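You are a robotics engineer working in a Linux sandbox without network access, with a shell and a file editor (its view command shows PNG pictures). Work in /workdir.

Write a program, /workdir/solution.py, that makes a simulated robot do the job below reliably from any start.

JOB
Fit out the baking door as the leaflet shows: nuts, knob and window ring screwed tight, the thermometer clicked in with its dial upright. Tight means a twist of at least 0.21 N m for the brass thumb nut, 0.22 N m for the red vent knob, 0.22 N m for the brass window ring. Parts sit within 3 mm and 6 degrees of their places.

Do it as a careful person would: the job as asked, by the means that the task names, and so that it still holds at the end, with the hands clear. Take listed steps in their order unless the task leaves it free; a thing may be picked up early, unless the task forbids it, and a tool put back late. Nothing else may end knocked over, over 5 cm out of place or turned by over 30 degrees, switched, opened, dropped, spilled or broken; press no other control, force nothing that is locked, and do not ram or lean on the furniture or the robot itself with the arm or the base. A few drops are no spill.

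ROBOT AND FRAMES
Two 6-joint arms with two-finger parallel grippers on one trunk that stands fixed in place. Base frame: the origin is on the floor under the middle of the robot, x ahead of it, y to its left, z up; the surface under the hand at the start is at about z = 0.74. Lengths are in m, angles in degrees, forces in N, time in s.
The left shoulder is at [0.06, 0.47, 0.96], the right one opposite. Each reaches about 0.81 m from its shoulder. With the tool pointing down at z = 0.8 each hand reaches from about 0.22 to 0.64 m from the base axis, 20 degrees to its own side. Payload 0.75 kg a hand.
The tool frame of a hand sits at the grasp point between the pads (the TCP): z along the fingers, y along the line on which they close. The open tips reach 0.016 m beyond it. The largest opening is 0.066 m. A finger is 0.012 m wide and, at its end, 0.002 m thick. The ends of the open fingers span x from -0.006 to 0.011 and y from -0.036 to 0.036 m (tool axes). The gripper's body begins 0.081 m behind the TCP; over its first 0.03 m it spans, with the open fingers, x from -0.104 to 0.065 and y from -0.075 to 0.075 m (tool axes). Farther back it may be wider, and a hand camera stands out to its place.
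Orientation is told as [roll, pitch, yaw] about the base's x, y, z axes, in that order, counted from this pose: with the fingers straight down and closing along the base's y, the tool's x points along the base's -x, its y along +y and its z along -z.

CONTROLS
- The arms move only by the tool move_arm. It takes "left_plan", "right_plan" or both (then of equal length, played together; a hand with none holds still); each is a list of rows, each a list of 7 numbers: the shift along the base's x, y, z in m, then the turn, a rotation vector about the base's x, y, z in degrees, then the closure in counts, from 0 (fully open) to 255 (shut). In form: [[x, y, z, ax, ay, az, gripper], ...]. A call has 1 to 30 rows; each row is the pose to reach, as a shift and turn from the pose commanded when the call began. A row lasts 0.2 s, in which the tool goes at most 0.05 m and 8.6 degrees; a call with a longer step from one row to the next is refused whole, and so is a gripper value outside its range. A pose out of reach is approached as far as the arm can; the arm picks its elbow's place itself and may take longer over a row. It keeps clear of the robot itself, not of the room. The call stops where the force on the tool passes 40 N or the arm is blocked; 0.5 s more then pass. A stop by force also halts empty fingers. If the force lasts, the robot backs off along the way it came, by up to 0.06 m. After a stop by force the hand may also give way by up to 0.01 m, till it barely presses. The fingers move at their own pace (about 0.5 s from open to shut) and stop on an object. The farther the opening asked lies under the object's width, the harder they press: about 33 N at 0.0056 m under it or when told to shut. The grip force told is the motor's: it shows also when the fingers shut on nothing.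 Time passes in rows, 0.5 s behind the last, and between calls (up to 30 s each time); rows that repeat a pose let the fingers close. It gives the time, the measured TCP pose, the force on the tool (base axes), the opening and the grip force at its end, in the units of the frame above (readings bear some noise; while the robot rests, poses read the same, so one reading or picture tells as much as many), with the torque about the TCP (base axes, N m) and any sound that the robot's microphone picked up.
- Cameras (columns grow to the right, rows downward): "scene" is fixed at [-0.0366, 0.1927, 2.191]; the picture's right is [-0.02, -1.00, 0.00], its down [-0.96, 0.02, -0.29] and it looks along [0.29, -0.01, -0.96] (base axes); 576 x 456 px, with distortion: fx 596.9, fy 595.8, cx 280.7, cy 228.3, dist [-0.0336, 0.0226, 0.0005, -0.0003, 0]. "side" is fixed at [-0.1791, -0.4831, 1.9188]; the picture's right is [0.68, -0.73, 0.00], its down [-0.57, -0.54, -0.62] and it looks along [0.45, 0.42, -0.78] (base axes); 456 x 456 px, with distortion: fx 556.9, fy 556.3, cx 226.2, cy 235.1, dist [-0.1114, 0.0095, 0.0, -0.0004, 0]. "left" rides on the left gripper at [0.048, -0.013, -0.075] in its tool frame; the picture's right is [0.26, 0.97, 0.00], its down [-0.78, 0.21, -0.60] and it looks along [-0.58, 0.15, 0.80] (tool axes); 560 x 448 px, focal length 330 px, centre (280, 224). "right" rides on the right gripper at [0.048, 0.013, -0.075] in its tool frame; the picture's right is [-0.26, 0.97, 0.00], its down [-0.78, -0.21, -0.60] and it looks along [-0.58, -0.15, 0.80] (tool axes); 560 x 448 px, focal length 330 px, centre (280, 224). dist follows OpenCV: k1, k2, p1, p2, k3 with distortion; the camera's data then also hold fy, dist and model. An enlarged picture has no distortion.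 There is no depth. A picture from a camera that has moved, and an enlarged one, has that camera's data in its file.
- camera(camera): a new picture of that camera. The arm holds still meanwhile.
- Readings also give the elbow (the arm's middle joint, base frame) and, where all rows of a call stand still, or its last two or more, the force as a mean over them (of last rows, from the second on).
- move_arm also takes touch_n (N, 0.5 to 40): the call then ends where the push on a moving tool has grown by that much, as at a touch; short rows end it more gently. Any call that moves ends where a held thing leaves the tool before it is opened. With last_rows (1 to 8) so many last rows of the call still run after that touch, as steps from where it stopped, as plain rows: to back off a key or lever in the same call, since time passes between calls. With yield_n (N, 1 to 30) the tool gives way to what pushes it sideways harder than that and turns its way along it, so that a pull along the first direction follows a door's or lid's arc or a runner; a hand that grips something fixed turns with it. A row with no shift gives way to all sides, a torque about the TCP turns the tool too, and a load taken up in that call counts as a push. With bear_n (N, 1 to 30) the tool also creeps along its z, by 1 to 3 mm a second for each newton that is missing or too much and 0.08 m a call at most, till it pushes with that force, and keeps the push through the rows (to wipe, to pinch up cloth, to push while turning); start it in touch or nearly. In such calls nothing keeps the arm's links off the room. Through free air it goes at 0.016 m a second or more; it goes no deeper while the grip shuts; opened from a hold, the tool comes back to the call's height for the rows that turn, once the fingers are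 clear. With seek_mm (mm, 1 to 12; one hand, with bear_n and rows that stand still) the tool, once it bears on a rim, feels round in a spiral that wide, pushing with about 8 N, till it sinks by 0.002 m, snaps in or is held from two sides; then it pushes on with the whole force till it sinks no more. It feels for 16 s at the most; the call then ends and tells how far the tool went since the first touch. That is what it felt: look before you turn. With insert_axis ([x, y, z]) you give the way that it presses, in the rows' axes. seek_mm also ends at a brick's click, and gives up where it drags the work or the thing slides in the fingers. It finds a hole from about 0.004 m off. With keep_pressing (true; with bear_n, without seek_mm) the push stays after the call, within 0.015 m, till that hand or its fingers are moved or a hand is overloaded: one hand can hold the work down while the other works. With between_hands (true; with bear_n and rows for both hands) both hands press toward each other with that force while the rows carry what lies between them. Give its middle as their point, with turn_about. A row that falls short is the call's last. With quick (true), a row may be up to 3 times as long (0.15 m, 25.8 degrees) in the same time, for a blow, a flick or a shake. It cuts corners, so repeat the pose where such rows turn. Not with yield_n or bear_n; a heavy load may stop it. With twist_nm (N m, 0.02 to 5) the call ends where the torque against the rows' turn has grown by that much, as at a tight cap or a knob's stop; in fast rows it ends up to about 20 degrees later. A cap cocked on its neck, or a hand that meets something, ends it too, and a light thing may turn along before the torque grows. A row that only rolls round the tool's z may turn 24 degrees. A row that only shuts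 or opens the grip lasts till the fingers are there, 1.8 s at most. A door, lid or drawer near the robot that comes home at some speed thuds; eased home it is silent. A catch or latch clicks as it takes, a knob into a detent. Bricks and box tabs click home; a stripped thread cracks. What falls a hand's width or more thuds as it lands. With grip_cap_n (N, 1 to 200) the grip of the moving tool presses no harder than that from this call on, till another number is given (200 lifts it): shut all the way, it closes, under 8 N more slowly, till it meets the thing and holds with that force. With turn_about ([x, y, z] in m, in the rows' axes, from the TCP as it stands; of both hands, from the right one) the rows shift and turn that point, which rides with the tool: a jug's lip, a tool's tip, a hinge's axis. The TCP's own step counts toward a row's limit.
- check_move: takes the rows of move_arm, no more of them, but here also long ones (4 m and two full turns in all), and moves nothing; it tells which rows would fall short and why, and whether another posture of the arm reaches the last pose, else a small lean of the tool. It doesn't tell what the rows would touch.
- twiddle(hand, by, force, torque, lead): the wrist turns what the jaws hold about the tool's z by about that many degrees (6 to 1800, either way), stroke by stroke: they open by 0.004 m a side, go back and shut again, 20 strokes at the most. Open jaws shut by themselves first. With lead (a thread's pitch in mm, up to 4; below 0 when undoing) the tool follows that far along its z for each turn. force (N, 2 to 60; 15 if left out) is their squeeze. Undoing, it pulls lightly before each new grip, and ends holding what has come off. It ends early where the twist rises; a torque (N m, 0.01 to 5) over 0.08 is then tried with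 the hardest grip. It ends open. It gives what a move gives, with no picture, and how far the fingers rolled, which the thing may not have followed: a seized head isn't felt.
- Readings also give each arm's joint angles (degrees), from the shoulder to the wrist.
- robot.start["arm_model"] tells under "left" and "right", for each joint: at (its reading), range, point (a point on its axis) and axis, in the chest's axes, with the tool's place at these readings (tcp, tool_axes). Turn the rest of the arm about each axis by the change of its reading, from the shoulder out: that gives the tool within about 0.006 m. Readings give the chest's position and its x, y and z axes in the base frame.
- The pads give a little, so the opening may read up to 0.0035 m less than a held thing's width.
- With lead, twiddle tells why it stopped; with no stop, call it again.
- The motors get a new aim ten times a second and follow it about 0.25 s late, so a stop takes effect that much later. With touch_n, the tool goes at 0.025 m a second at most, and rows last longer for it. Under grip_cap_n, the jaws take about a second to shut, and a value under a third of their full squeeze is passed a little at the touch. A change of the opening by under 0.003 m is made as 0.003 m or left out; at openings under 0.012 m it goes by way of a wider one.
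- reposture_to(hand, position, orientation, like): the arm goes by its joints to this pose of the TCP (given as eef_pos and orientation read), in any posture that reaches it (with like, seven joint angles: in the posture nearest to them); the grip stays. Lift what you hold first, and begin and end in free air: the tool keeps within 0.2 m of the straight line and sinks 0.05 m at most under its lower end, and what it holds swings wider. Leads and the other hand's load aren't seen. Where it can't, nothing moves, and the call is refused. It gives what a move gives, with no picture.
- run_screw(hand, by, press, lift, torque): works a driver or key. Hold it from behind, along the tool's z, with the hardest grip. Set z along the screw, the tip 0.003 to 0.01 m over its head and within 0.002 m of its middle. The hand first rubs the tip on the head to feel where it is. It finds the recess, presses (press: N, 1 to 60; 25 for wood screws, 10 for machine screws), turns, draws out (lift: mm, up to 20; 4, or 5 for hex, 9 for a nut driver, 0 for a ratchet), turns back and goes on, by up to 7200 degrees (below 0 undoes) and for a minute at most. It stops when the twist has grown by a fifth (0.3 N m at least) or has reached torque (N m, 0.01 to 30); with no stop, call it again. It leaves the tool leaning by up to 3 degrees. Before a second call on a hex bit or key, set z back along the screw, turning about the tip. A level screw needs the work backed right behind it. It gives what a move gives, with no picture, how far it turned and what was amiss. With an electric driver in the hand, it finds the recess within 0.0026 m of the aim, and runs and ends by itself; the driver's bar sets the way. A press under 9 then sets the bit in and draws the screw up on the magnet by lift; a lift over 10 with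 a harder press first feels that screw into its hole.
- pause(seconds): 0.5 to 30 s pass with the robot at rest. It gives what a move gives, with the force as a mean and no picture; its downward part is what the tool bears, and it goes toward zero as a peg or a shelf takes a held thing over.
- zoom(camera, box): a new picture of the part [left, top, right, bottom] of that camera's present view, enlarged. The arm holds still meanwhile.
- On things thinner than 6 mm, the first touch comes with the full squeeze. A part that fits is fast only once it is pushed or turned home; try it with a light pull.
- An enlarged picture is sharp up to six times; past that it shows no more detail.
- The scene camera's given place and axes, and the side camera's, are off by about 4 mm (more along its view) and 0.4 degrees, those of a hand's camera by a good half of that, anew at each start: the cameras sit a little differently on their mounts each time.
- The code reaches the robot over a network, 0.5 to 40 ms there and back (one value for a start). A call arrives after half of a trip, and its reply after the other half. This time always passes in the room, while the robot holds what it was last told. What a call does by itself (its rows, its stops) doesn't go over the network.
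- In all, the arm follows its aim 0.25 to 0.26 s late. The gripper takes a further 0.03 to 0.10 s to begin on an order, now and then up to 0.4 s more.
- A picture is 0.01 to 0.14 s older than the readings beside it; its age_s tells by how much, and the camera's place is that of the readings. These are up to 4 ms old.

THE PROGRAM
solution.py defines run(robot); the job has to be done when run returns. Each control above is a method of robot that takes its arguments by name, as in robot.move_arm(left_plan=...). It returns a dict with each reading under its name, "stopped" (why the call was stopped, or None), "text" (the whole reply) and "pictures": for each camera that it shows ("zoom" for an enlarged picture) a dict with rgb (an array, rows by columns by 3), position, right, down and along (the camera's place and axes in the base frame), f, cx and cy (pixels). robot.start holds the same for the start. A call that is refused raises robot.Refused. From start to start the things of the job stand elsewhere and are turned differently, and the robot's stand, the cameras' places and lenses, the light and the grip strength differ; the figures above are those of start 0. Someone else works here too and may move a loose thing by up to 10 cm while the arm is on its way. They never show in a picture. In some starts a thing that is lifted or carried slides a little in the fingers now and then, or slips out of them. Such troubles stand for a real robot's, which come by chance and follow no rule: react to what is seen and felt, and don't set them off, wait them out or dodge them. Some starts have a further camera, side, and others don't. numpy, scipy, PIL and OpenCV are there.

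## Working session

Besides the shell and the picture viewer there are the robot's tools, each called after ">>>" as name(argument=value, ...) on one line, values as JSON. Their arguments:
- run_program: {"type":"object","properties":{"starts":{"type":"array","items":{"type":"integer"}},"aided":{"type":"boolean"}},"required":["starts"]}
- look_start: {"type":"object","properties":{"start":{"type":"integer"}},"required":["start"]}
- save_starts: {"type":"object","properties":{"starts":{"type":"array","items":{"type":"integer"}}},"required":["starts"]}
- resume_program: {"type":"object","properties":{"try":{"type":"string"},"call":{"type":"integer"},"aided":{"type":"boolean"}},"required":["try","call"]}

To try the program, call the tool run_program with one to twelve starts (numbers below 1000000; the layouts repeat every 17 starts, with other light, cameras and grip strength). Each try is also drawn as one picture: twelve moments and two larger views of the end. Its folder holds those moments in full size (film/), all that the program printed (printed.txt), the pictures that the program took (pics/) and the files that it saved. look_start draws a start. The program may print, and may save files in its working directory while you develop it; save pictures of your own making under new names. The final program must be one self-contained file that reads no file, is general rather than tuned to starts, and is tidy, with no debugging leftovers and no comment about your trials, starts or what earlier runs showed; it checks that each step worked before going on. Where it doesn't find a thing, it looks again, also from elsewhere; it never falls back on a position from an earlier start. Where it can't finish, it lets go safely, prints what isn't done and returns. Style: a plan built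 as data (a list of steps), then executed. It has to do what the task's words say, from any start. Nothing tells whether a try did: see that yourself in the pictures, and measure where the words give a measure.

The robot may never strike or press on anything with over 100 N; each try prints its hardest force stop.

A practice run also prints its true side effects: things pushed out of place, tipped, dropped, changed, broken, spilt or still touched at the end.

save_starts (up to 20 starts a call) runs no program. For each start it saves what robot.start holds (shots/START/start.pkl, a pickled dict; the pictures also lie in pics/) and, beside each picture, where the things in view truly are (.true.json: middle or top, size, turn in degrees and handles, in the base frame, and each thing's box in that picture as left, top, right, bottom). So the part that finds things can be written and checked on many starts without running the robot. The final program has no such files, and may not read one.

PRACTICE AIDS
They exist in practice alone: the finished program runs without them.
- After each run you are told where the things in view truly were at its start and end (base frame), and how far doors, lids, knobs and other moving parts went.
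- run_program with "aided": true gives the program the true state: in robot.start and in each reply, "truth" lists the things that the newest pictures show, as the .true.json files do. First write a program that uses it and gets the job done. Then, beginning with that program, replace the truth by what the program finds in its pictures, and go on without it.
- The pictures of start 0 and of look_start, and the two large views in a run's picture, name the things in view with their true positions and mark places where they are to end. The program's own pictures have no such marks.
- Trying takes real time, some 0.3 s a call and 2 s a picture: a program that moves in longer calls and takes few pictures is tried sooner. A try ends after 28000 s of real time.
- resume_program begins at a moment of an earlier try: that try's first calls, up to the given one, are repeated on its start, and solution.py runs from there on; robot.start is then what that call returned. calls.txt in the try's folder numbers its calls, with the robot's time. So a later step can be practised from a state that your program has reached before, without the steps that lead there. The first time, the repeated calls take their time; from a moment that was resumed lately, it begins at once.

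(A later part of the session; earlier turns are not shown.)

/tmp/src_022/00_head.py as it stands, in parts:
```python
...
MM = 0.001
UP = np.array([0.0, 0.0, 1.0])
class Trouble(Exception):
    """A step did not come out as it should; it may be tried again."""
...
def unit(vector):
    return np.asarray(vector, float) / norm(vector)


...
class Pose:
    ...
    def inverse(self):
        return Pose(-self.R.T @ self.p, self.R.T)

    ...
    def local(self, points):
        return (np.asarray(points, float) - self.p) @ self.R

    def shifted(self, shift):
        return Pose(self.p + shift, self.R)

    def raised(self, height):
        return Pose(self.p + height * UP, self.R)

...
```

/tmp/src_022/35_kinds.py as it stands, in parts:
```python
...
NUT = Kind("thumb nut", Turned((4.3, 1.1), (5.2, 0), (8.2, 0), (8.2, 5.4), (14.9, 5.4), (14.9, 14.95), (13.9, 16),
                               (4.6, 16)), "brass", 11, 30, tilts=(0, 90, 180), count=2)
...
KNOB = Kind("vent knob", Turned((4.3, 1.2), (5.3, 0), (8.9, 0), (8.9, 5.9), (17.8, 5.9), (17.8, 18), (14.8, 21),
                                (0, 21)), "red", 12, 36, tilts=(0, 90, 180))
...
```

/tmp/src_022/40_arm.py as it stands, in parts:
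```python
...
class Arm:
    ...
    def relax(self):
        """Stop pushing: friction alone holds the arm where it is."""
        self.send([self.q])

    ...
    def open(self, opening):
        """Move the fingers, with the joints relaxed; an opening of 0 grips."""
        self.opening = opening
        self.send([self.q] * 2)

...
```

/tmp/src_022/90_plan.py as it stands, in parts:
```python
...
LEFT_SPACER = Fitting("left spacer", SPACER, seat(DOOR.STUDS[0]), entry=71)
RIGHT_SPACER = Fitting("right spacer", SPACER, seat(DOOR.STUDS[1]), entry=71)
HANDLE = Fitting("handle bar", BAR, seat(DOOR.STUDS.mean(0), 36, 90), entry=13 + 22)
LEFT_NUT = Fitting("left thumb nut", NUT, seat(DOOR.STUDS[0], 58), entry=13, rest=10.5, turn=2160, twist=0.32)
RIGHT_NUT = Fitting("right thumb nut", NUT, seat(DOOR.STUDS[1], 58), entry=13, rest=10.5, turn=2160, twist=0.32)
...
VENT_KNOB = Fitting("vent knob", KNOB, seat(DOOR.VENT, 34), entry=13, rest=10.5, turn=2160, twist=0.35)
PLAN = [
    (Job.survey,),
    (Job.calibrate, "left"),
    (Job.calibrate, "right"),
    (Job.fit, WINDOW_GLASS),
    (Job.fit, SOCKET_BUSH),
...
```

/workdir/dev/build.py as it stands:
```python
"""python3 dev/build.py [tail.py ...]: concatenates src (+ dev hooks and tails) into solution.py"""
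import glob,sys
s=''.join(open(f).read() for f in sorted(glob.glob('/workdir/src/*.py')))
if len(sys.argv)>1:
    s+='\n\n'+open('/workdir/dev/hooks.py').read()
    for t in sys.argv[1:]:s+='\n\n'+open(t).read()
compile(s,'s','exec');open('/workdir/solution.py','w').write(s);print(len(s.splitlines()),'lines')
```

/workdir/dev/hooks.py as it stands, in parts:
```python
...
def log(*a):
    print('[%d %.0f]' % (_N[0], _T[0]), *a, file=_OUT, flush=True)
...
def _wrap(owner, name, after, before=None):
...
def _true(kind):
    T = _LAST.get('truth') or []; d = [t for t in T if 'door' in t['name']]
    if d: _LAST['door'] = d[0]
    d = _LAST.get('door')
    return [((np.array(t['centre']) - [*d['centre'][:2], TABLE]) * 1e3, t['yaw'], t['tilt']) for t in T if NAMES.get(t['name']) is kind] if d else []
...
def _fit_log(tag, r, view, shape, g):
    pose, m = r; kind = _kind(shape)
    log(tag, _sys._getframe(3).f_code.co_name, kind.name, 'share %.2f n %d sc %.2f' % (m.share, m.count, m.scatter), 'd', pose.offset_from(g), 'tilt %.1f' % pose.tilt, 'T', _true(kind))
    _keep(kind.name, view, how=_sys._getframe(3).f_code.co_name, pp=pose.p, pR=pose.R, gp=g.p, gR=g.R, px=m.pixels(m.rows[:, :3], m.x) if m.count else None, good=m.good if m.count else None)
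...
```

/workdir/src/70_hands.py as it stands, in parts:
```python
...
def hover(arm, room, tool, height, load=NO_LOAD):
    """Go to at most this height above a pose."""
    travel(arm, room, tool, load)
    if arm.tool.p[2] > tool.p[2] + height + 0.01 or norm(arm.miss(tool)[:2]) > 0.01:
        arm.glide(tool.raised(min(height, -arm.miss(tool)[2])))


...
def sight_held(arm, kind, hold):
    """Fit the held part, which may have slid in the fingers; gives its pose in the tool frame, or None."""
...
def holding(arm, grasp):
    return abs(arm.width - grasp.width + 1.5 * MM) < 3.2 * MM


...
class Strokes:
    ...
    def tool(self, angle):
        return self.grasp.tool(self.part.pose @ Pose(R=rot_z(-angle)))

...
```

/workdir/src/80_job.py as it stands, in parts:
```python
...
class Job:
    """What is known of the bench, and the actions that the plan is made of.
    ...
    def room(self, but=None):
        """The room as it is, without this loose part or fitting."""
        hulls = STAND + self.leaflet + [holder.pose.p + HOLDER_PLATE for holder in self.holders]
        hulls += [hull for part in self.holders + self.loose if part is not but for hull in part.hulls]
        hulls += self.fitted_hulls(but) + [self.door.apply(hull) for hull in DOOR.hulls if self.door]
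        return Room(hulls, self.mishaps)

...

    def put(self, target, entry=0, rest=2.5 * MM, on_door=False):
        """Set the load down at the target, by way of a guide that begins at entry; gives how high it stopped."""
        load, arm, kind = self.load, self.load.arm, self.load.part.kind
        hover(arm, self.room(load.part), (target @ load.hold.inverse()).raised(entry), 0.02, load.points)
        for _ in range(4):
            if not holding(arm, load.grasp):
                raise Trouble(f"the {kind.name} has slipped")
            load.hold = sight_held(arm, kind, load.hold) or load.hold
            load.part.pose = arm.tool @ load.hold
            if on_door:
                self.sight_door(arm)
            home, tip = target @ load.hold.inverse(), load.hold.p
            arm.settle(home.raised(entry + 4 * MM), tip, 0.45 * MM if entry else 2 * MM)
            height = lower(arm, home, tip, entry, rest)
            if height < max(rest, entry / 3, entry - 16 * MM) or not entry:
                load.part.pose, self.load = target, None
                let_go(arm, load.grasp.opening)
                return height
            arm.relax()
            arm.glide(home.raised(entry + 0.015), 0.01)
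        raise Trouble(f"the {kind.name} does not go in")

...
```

```bash
cd /workdir; python3 dev/build.py; cmp solution.py /tmp/solution_023.py && echo restored; for r in runs/024_*; do echo "## $r"; grep TRIAL $r/dev.txt | sed 's/  */ /g' | cut -c1-260; done
```

```text
2098 lines
restored
## runs/024_start4028
[145 256] TRIAL vent knob lean 16 off [ 0.51 1.86 -0.15] r 1.9 calls 7 felt [-0.07 0.38 8.14] A seen [-0.56 -0.02 8.56 0.27] True True slid [ 0.35 -0.04 -0.4 0.11 0.45 -0.13] truth [-1.14 -4.87 7.5 0. ] after [-1.14 -4.87 7.5 0. ]
[485 783] TRIAL thumb nut lean 36 off [ 1.33 0.93 -1.06] r 1.9 calls 5 felt [ 1.58 -1.74 28.97] A seen [ 0.59 -1.84 29.3 0.94] True True slid [-0.08 0.06 -0.62 -0.3 1.2 0.89] truth [-0.14 -5.87 28. 0. ] after None
[503 797] TRIAL thumb nut lean 36 off [ 2.45 0.06 -2. ] r 3.2 calls 5 felt [ 0.88 -3.54 29.19] B seen [-0.22 -3.58 29.44 0.86] True True slid [ 0.21 0.07 -0.99 -0.3 1.64 0.92] truth [-1.14 -7.87 28. 0. ] after None
[521 812] TRIAL thumb nut lean 36 off [ 0.86 -3.03 -0.45] r 3.2 calls 5 felt [ 3.42 -6.54 29.63] A seen [ 2.6 -6.64 29.57 2.04] True None slid [ 0.07 0.13 -0.16 -0.15 0.42 0.5 ] truth [ 1.86 -10.87 29. 2. ] after None
## runs/024_start58
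[138 240] TRIAL vent knob lean 0 off [-2.77 -1.03 0.08] r 3.0 calls 6 felt [0.91 0.33 7.17] A seen [ 0.01 -0.27 7.99 0.78] True True slid [ 0.82 0.05 -0.68 0.11 0.86 -0.01] truth [ 7.16 -6.23 7.5 0. ] after [ 7.16 -6.23 7.5 0. ]
[269 406] TRIAL thumb nut lean 0 off [ 1.89 1.29 -0.11] r 2.3 calls 5 felt [-0.17 -2.12 28.05] A seen [-0.96 -1.78 29.33 0.34] True True slid [ 0.84 0. -0.98 -0.19 2.77 0.02] truth [ 7.27 -8.2 28. 0. ] after None
[287 420] TRIAL thumb nut lean 0 off [-0.63 -0.43 0.07] r 0.8 calls 5 felt [ 2.58 -4.88 29.17] B seen [ 2.27 -4.56 29.5 0.23] True True slid [ 0.7 0.01 -0.5 -0.04 3.34 0.01] truth [ 10.27 -11.2 28. 0. ] after None
[305 434] TRIAL thumb nut lean 0 off [ 2.7 -0.91 -0.42] r 2.9 calls 5 felt [ 0.33 -2.65 28.9 ] A seen [ 0.29 -2.73 29.49 0.11] True True slid [ 0.57 0.01 -0.53 -0.1 2.85 0.05] truth [ 9.27 -9.2 28. 0. ] after None
[323 449] TRIAL thumb nut lean 0 off [ 1.12 -0.89 -0.23] r 1.4 calls 5 felt [ 1.49 -4.6 28.95] B seen [ 0.93 -4.28 29.57 0.25] True True slid [ 0.75 0.01 -0.68 -0.1 3.4 0.07] truth [ 9.27 -11.2 28. 0. ] after None
[341 464] TRIAL thumb nut lean 0 off [ 0.54 1.77 -0.17] r 1.9 calls 5 felt [ 3.82 -2.83 29.17] B seen [ 3.53 -2.6 29.44 0.28] True True slid [ 0.58 0.02 -0.6 -0.07 3.06 0.06] truth [12.27 -9.2 28. 0. ] after None
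[359 478] TRIAL thumb nut lean 0 off [ 0.68 1.73 -0.27] r 1.9 calls 5 felt [ 3.57 -4.29 29.41] A seen [ 3.4 -3.77 29.59 0.6 ] True True slid [ 0.63 0. -0.56 -0.06 3.79 0.06] truth [ 12.27 -10.2 28. 1. ] after None
[377 494] TRIAL thumb nut lean 0 off [-2.82 -1.53 1.15] r 3.4 calls 5 felt [ 3.36 -7.4 28.86] B seen [ 3.16 -7.23 29.63 0.6 ] True True slid [ 0.52 0.01 -0.74 -0.08 2.93 0.11] truth [ 12.27 -14.2 29. 1. ] after None
[395 508] TRIAL thumb nut lean 0 off [-2.56 -1.7 1.22] r 3.3 calls 5 felt [ 3.72 -7.28 28.75] A seen [ 3.57 -6.91 29.57 0.52] True True slid [ 0.45 -0.03 -0.75 0.06 2.96 -0.12] truth [ 12.27 -13.2 28. 1. ] after None
[413 524] TRIAL thumb nut lean 0 off [ 1.6 -2.75 -0.83] r 3.3 calls 5 felt [ 0.6 -4.74 29.46] B seen [ 0.3 -4.52 29.85 1.28] True True slid [ 0.43 -0.03 -0.38 0.05 2.7 -0.11] truth [ 9.27 -11.2 29. 1. ] after None
[431 538] TRIAL thumb nut lean 0 off [-1.05 0.93 0.62] r 1.5 calls 5 felt [ 2.48 -7.36 29.82] B seen [ 2.95 -7.66 30.18 2.42] True True slid [ 0.28 -0.02 -0.25 0.05 1.39 -0.1 ] truth [ 11.27 -14.2 29. 3. ] after None
[449 553] TRIAL thumb nut lean 0 off [-0.58 -0.26 0.37] r 0.7 calls 5 felt [ 2.2 -7.3 29.86] B seen [ 2.05 -6.89 30.11 2.6 ] True True slid [ 0.18 -0.02 -0.15 0.02 1.09 -0.05] truth [ 11.27 -13.2 29. 3. ] after None
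[467 568] TRIAL thumb nut lean 0 off [-0.24 -0.8 0.17] r 0.9 calls 5 felt [ 2.22 -6.52 29.63] A seen [ 2.23 -6.72 29.81 3.5 ] True True slid [ 0.1 -0.01 -0.09 0.01 0.36 -0.03] truth [ 11.27 -13.2 29. 4. ] after None
[485 583] TRIAL thumb nut lean 0 off [ 0.66 0.12 -0.44] r 0.8 calls 5 felt [ 1.93 -5.08 29.77] B seen [ 1.54 -4.91 30.1 3.25] True True slid [ 0.07 -0.01 -0.08 0.02 0.18 -0.04] truth [ 10.27 -11.2 29. 3. ] after None
[503 598] TRIAL thumb nut lean 0 off [ 1.51 0.74 -1.05] r 2.0 calls 5 felt [ 2.15 -3.12 29.6 ] B seen [ 2.68 -4. 30.62 4.3 ] True None slid [ 0. 0. 0.01 0. 0.08 -0.01] truth [ 11.27 -10.2 29. 4. ] after None
[521 613] TRIAL thumb nut lean 0 off [-1.51 -1.28 1.03] r 2.2 calls 5 felt [ 3.52 -5.72 29.78] B seen [ 3.82 -6.08 30.2 3.07] True None slid [ 0.05 0.02 -0.04 -0.01 0.45 0.02] truth [ 12.27 -12.2 29. 3. ] after None
[539 627] TRIAL thumb nut lean 0 off [ 1.15 1.2 -0.83] r 1.9 calls 5 felt [ 2.61 -2.77 29.7 ] B seen [ 2.92 -3.05 30.19 3.73] True None slid [ 0.02 0.01 0.02 0. 0.41 -0.01] truth [11.27 -9.2 29. 4. ] after None
[557 642] TRIAL thumb nut lean 0 off [-2.42 -1.72 1.74] r 3.4 calls 5 felt [ 1.5 -8.62 29.68] B seen [ 1.22 -8.86 30.07 4.47] True True slid [-0. 0. 0.03 0.02 0.06 -0.05] truth [ 10.27 -15.2 29. 5. ] after None
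## runs/024_start63
[137 242] TRIAL vent knob lean 16 off [-3.1 -0.45 0.99] r 3.3 calls 5 felt [ 3.52 7.06 12.73] A seen [ 3.24 6.82 12.43 1.94] True None slid [ 0.54 -0.01 0.04 -0.1 4.37 0.12] truth [ 1.15 -4.81 11.5 3. ] after None
[156 262] TRIAL vent knob lean 16 off [-1.34 0.48 0.5 ] r 1.5 calls 6 felt [0.65 1.76 7.58] A seen [0.4 0.43 8.19 0.84] True None slid [ 1.06 0.03 -0.92 -0.07 0.88 0.1 ] truth [ -2.85 -11.81 7.5 0. ] after [ -2.85 -11.81 7.5 0. ]
## runs/024_start68
[149 277] TRIAL vent knob lean 36 off [ 0.18 -0.84 -0.12] r 0.9 calls 3 felt [-0.14 -0.33 8.2 ] A seen [-0.05 0.06 8.13 0.33] True True slid [ 0.11 -0.03 -0.02 -0.01 0.6 0.03] truth [-7.91 2.68 7.5 0. ] after [-7.91 2.68 7.5 0. ]
## runs/024_start69
[150 289] TRIAL vent knob lean 40 off [ 0.26 -0.87 -0.22] r 0.9 calls 3 felt [ 0.1 -0.4 7.7] A seen [0.08 0.08 8.02 0.31] True True slid [-0.03 -0.02 -0.04 0.02 -0.35 -0.06] truth [-6.35 5.67 7.5 0. ] after [-6.35 5.67 7.5 0. ]
## runs/024_start70
[162 268] TRIAL vent knob lean 32 off [ 1.68 1.07 -1.09] r 2.3 calls 6 felt [-0.52 -0.02 7.52] B seen [-0.13 -0.12 8.39 0.28] True True slid [-0.01 -0.01 -0.12 0.04 0.7 -0.1 ] truth [-4.14 -0.96 7.5 0. ] after [-4.14 -0.96 7.5 0. ]
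## runs/024_start72
[142 252] TRIAL vent knob lean 16 off [ 2.88 0.66 -0.85] r 3.1 calls 4 felt [-1.1 -0.19 8.79] A seen [-0.21 -0.42 8.45 0.34] True True slid [-0.03 0.03 -0. 0.04 0.36 -0.05] truth [8.44 0.03 7.5 0. ] after [8.44 0.03 7.5 0. ]
## runs/024_start77
[164 273] TRIAL vent knob lean 16 off [-0.4 0.59 0.1 ] r 0.7 calls 4 felt [-0.32 -0.18 8.43] B seen [-0.24 -0.4 8.51 0.49] True True slid [ 0.18 0.06 -0.19 -0.11 -0.21 0.12] truth [-4.96 -5.56 7.5 0. ] after [-4.96 -5.56 7.5 0. ]
## runs/024_start79
[136 235] TRIAL vent knob lean 24 off [ 1.74 -1.26 -0.77] r 2.3 calls 4 felt [-0.56 -0.44 8.42] B seen [-0.69 -0.31 8.78 0.35] True True slid [-0.22 -0.01 0.25 -0.01 -0.16 0.01] truth [7.8 8.46 7.5 0. ] after [7.8 8.46 7.5 0. ]
[265 397] TRIAL thumb nut lean 0 off [-1.69 -1.53 0.1 ] r 2.3 calls 5 felt [ 3.52 -5.48 28.88] B seen [ 2.78 -4.28 29.7 0.22] True True slid [ 0.75 0.02 -0.87 -0.02 3.17 0. ] truth [10.8 3.46 28. 0. ] after None
[283 412] TRIAL thumb nut lean 0 off [-1.27 0.05 0.15] r 1.3 calls 5 felt [ 4.84 -4.37 29.45] A seen [ 3.82 -3.18 29.73 0.23] True True slid [ 0.71 0.01 -0.62 -0.01 3.24 0. ] truth [11.8 4.46 28. 0. ] after None
[301 427] TRIAL thumb nut lean 0 off [-2.11 1.12 0.35] r 2.4 calls 5 felt [ 5.65 -4.74 29.64] B seen [ 5.29 -3.86 29.8 0.76] True True slid [ 0.53 0.02 -0.53 -0.14 2.9 0.08] truth [13.8 4.46 29. 1. ] after None
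[319 442] TRIAL thumb nut lean 0 off [ 0.37 -2.3 -0.06] r 2.3 calls 5 felt [ 3.54 -3.47 29.49] A seen [ 3.26 -3.12 29.8 0.28] True True slid [ 0.38 0.02 -0.45 -0.06 2.6 0.04] truth [11.8 4.46 28. 0. ] after None
[337 457] TRIAL thumb nut lean 0 off [-1.37 2.21 0.34] r 2.6 calls 5 felt [ 4.99 -6.01 29.21] A seen [ 4.71 -5.17 29.8 0.39] True True slid [ 0.37 -0.01 -0.7 -0.08 3.15 0.07] truth [12.8 2.46 28. 0. ] after None
[355 472] TRIAL thumb nut lean 0 off [ 0.3 0.43 -0.11] r 0.5 calls 5 felt [ 4.55 -4.58 29.54] A seen [ 4.03 -4.04 29.66 0.18] True True slid [ 0.46 0. -1.02 -0.16 3.99 0.18] truth [12.8 3.46 28. 0. ] after None
[373 487] TRIAL thumb nut lean 0 off [ 2.78 0.13 -1.17] r 3.0 calls 5 felt [ 3.01 -2.49 29.78] A seen [ 2.41 -1.5 29.86 0.91] True True slid [ 0.31 0.01 -0.52 -0.06 2.99 0.08] truth [10.8 6.46 29. 1. ] after None
[391 502] TRIAL thumb nut lean 0 off [-2.19 1.42 1.02] r 2.8 calls 5 felt [ 6.79 -4.79 30.1 ] B seen [ 6.46 -4.47 29.97 1.74] True True slid [ 0.24 -0. -0.35 -0.05 1.97 0.09] truth [14.8 3.46 29. 2. ] after None
[409 516] TRIAL thumb nut lean 0 off [ 1.91 0.7 -1.02] r 2.3 calls 5 felt [ 3.57 -2.33 30.43] A seen [ 3.4 -1.77 30.31 3.38] True True slid [ 0.11 0. -0.11 -0.03 0.49 0.04] truth [11.8 6.46 29. 4. ] after None
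[427 531] TRIAL thumb nut lean 0 off [-0.03 0.76 -0.01] r 0.8 calls 5 felt [ 6.02 -4.1 30.77] A seen [ 5.64 -3.35 30.16 3.4 ] True True slid [ 0.06 -0.01 -0.07 0. 0.57 -0.01] truth [13.8 4.46 29. 4. ] after None
[445 546] TRIAL thumb nut lean 0 off [-0.82 -0.65 0.46] r 1.1 calls 5 felt [ 5.81 -4.24 30.58] B seen [ 5.79 -3.63 30.3 3.29] True True slid [ 0.04 -0.01 -0.05 0. 0.13 -0.01] truth [13.8 4.46 29. 3. ] after None
[463 561] TRIAL thumb nut lean 0 off [ 1.76 -0.17 -0.98] r 2.0 calls 5 felt [ 4.12 -2.64 30.9 ] B seen [ 4.14 -2.04 30.23 4.06] True True slid [-0.01 0.02 0.01 -0.02 0.01 0.03] truth [11.8 6.46 29. 4. ] after None
[481 576] TRIAL thumb nut lean 0 off [ 2.43 -2.28 -1.27] r 3.6 calls 5 felt [ 3.47 -2.11 30.62] B seen [ 3.53 -1.51 30.46 3.71] True True slid [-0. -0. -0.01 0.01 0.02 -0.02] truth [11.8 6.46 29. 4. ] after None
[499 590] TRIAL thumb nut lean 0 off [-0.85 -1.41 0.5 ] r 1.7 calls 5 felt [ 6. -4.45 30.61] B seen [ 6.23 -3.87 30.65 3.6 ] True True slid [-0. 0. 0. 0. 0.02 -0. ] truth [14.8 4.46 29. 4. ] after None
[517 605] TRIAL thumb nut lean 0 off [ 0.6 1.14 -0.35] r 1.3 calls 5 felt [ 4.44 -2.92 30.63] B seen [ 4.5 -2.28 30.27 3.35] True True slid [ 0. 0. -0.01 -0. 0.02 0. ] truth [12.8 5.46 29. 4. ] after None
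[535 620] TRIAL thumb nut lean 0 off [-2.18 -1.28 1.23] r 2.8 calls 5 felt [ 7.11 -5.53 30.79] B seen [ 7.15 -4.89 30.14 3.57] True True slid [ 0.03 -0. -0.03 0. 0.03 -0. ] truth [14.8 3.46 29. 4. ] after None
## runs/024_start80
[148 257] TRIAL vent knob lean 16 off [ 1.29 0.38 -0.35] r 1.4 calls 4 felt [-0.18 -0.48 8.37] B seen [-0.22 -0.49 8.52 0.32] True True slid [ 0.11 0.04 -0.14 0.01 -0.05 -0.01] truth [ 0.51 -3.07 7.5 0. ] after [ 0.51 -3.07 7.5 0. ]
## runs/024_start82
[168 292] TRIAL vent knob lean 32 off [ 0. 2.15 -0.01] r 2.2 calls 6 felt [-0.69 6.75 12.72] A seen [-0.54 7.22 12.83 1.23] True True slid [-0. -0.1 0.08 0.11 0.93 -0.28] truth [ 3.94 3.77 12.5 1. ] after None
[185 307] TRIAL vent knob lean 32 off [-1.15 -0.71 0.75] r 1.5 calls 6 felt [1.08 1.36 8.38] B seen [-0.3 0.17 9.22 4.04] True True slid [ 1.07 -0.08 -0.97 0.11 4.22 -0.31] truth [ 3.94 -2.23 8.5 4. ] after [ 3.94 -3.23 7.5 0. ]
## runs/024_start96
[191 321] TRIAL vent knob lean 24 off [-2.12 0.78 1.06] r 2.5 calls 6 felt [ 2.54 7.11 12.11] A seen [ 2.38 6.11 13.71 2.82] True True slid [ 0.92 -0.02 -0.59 -0.08 6.03 0.15] truth [ 2.26 5.37 12.5 4. ] after None
[209 341] TRIAL vent knob lean 24 off [ 0.83 -1.32 -0.5 ] r 1.6 calls 4 felt [0.04 0.61 7.85] A seen [-0.04 0.26 7.9 0.51] True True slid [ 0.47 0. -0.41 -0.01 1.4 0.02] truth [-0.74 -1.63 7.5 0. ] after [-0.74 -1.63 7.5 0. ]
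[230 364] TRIAL vent knob lean 24 off [-3.16 0.36 1.44] r 3.5 calls 3 felt [ 2.15 4.48 10.31] B seen [ 0.51 0.97 11.64 14.35] True True slid [ 3.43 0.12 -2.57 -0.18 15. 0.39] truth [ 1.26 2.37 10.5 14. ] after [ 0.26 2.37 9.5 15. ]
[358 527] TRIAL thumb nut lean 0 off [ 1.42 2.06 -0.02] r 2.5 calls 6 felt [ 1.26 -0.11 -0.24] A seen [ 0.54 -0.14 1.27 1.59] True True slid [ 0.08 0.03 -1.69 -0.08 0.52 -0. ] truth [ 0.26 -1.63 -0. 2. ] after [ 0.26 -1.63 -0. 0. ]
[404 582] TRIAL thumb nut lean 0 off [ 2.25 1.09 -0.03] r 2.5 calls 5 felt [ 1.81 0.64 13.45] A seen [ 1. -0.29 17.13 1.23] True True slid [-0.41 -0.09 -3.9 0.03 2.38 -0. ] truth [ 0.26 -1.63 -0. 1. ] after None
[419 598] TRIAL thumb nut lean 0 off [-1.62 0.24 0.06] r 1.6 calls 5 felt [ 0.96 -3.09 15.3 ] A seen [-0.05 -2.2 17.13 0.58] True True slid [ 0.8 0.01 -2.09 -0.04 1.44 0.01] truth [ 0.26 -1.63 -0. 0. ] after None
[433 610] TRIAL thumb nut lean 0 off [ 2.7 2.21 -0.15] r 3.5 calls 5 felt [ 2.55 1.81 16.84] B seen [ 1.88 2.08 17.21 0.1 ] True True slid [ 0.33 0.02 -0.58 0.04 0.93 -0.01] truth [-0.74 -2.63 -0. 0. ] after None
[450 628] TRIAL thumb nut lean 0 off [-2.22 -1.62 0.14] r 2.8 calls 5 felt [-0.83 -3.69 17.41] B seen [-1.6 -3.64 17.46 0.55] True None slid [ 0.16 -0.02 -0.18 0.03 0.11 -0.01] truth [ 0.26 -1.63 -0. 1. ] after None
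[466 644] TRIAL thumb nut lean 0 off [ 0.66 0.09 -0.04] r 0.7 calls 5 felt [ 0.79 -0.74 16.79] B seen [-0.26 -0.42 17.08 0.27] True True slid [ 0.3 -0. -0.53 0.1 0.9 -0.03] truth [-0.74 -2.63 -0. 0. ] after None
[484 664] TRIAL thumb nut lean 0 off [-0.54 -0.81 0.04] r 1.0 calls 5 felt [ 1.13 -3.09 17.05] A seen [ 0.29 -2.81 17.16 0.44] True True slid [ 0.28 0.01 -0.27 0.18 1.42 -0.06] truth [-0.74 -2.63 -0. 1. ] after None
[499 678] TRIAL thumb nut lean 0 off [ 0.65 -1.59 -0.09] r 1.7 calls 5 felt [-0.31 -0.96 17.95] B seen [-0.91 -1. 17.76 1.69] True True slid [ 0.09 -0.03 -0.2 0.1 -0.26 -0.03] truth [-0.74 -1.63 -0. 2. ] after None
[515 694] TRIAL thumb nut lean 0 off [-2.9 1.26 0.36] r 3.2 calls 5 felt [ 2.07 -4.67 18. ] B seen [ 1.26 -4.41 17.91 2.15] True True slid [ 0.09 -0.02 -0.1 0.05 0.13 -0.02] truth [-0.74 -2.63 -0. 2. ] after None
[533 714] TRIAL thumb nut lean 0 off [ 2.58 -0.48 -0.28] r 2.6 calls 5 felt [ 0.96 -0.15 16.99] A seen [ 0.02 0.15 17.04 0.47] True True slid [ 0.23 0.01 -0.21 0.14 1.44 -0.05] truth [ 0.26 -1.63 -0. 0. ] after None
```

```bash
cd /workdir; cat dev/ed.py; python3 - <<'E'
import sys; sys.path.insert(0,'dev')
p='/workdir/src/80_job.py'
s=open(p).read()
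a='''    def put(self, target, entry=0, rest=2.5 * MM, on_door=False):
        """Set the load down at the target, by way of a guide that begins at entry; gives how high it stopped."""
        load, arm, kind = self.load, self.load.arm, self.load.part.kind
        hover(arm, self.room(load.part), (target @ load.hold.inverse()).raised(entry), 0.02, load.points)
        for _ in range(4):
            if not holding(arm, load.grasp):
                raise Trouble(f"the {kind.name} has slipped")
            load.hold = sight_held(arm, kind, load.hold) or load.hold
            load.part.pose = arm.tool @ load.hold
            if on_door:
'''
b='''    def sight_load(self):
        """See how the load sits in the fingers now; gives its pose."""
        load, arm, kind = self.load, self.load.arm, self.load.part.kind
        if not holding(arm, load.grasp):
            raise Trouble(f"the {kind.name} has slipped")
        load.hold = sight_held(arm, kind, load.hold) or load.hold
        load.part.pose = arm.tool @ load.hold
        return load.part.pose

    def perched(self, target, entry):
        """Whether a nut or knob that feels seated has only tipped or slid in the fingers on the end of its stud."""
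        if self.load.part.kind not in (NUT, KNOB):
            return False
        self.load.arm.relax()
        pose = self.sight_load()
        return pose.tilt > 8 or (pose.p - target.p)[2] > entry - 2 * MM

    def put(self, target, entry=0, rest=2.5 * MM, on_door=False):
        """Set the load down at the target, by way of a guide that begins at entry; gives how high it stopped."""
        load, arm, kind = self.load, self.load.arm, self.load.part.kind
        hover(arm, self.room(load.part), (target @ load.hold.inverse()).raised(entry), 0.02, load.points)
        for _ in range(4):
            self.sight_load()
            if on_door:
'''
assert s.count(a)==1; s=s.replace(a,b)
a='''            if height < max(rest, entry / 3, entry - 16 * MM) or not entry:
'''
b='''            if not entry or height < max(rest, entry / 3, entry - 16 * MM) and not self.perched(target, entry):
'''
assert s.count(a)==1; s=s.replace(a,b)
open(p,'w').write(s)
E
sed -i "s/_sys._getframe(3).f_code.co_name, kind.name/_sys._getframe(3).f_code.co_name, kind.name/" dev/hooks.py
cat > dev/t7.py <<'E'
CAP = 3000
import random as _rnd
_R = _rnd.Random(); _LEFT = [0]
_sl = Job.sight_load
def _sight_load(self):
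    caller = _sys._getframe(1).f_code.co_name; before = self.load.hold
    pose = _sl(self); load = self.load
    if caller == 'put' and load.part.kind in (NUT, KNOB) and _LEFT[0] > 0 and _sys._getframe(1).f_locals['entry']:
        _LEFT[0] -= 1
        y = load.arm.tool.R[:, 1]; x = unit(np.cross(y, UP))
        off = (_R.choice([-1, 1]) * _R.uniform(2.6, 4.2) * x + _R.uniform(-1, 1) * y) * MM
        load.hold = load.hold.shifted(load.arm.tool.R.T @ off)
        log('INJECT', load.part.kind.name, 'lean', load.grasp.lean, load.arm.tool.R.T @ off * 1e3)
    return pose
Job.sight_load = _sight_load
def _perched_log(r, job, target, entry):
    if job.load.part.kind in (NUT, KNOB):
        pose = job.load.part.pose
        log('PERCHED', r, job.load.part.kind.name, 'seen', (pose.p - target.p) * 1e3, 'tilt %.1f' % pose.tilt, 'target', job.door.local(target.p) * 1e3, 'T', _true(job.load.part.kind))
_wrap(Job, 'perched', _perched_log)
def arm_offsets(job): _LEFT[0] = 2
def plan_for(robot):
    _R.seed(int(abs(robot.start['left_eef_pos'][0]) * 1e6))
    steps = [(Job.fit, LEFT_SPACER), (Job.fit, RIGHT_SPACER), (Job.fit, HANDLE)]
    for f in (LEFT_NUT, RIGHT_NUT, VENT_KNOB): steps += [(arm_offsets,), (Job.fit, f)]
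    return PLAN[:3] + steps + PLAN[-1:]
E
grep -n "def _true" -A6 dev/hooks.py | head -3; grep -n "def shifted" -A4 src/00_head.py; grep -n "def tilt" -B1 -A5 src/00_head.py; python3 dev/build.py dev/t7.py; (cd /tmp && python3 -c "import sys; sys.path.insert(0,'/workdir'); import solution"); awk 'length>120' src/*.py
```

```text
def edit(p,*pairs):
    s=open(p).read()
    for a,b in pairs:
        assert s.count(a)==1,(p,a[:60],s.count(a))
        s=s.replace(a,b)
    open(p,'w').write(s)
def between(p,a,b,new):
    s=open(p).read();i=s.index(a);j=s.index(b,i) if b else len(s)
    open(p,'w').write(s[:i]+new+s[j:])
35:def _true(kind):
36-    T = _LAST.get('truth') or []; d = [t for t in T if 'door' in t['name']]
37-    if d: _LAST['door'] = d[0]
88:    def shifted(self, shift):
89-        return Pose(self.p + shift, self.R)
90-
91-    def raised(self, height):
92-        return Pose(self.p + height * UP, self.R)
109-    @property
110:    def tilt(self):
111-        return angle_between(self.R[:, 2], UP)
112-
113-    @property
114-    def tipped(self):
115-        return 10 < self.tilt < 170
2249 lines
```

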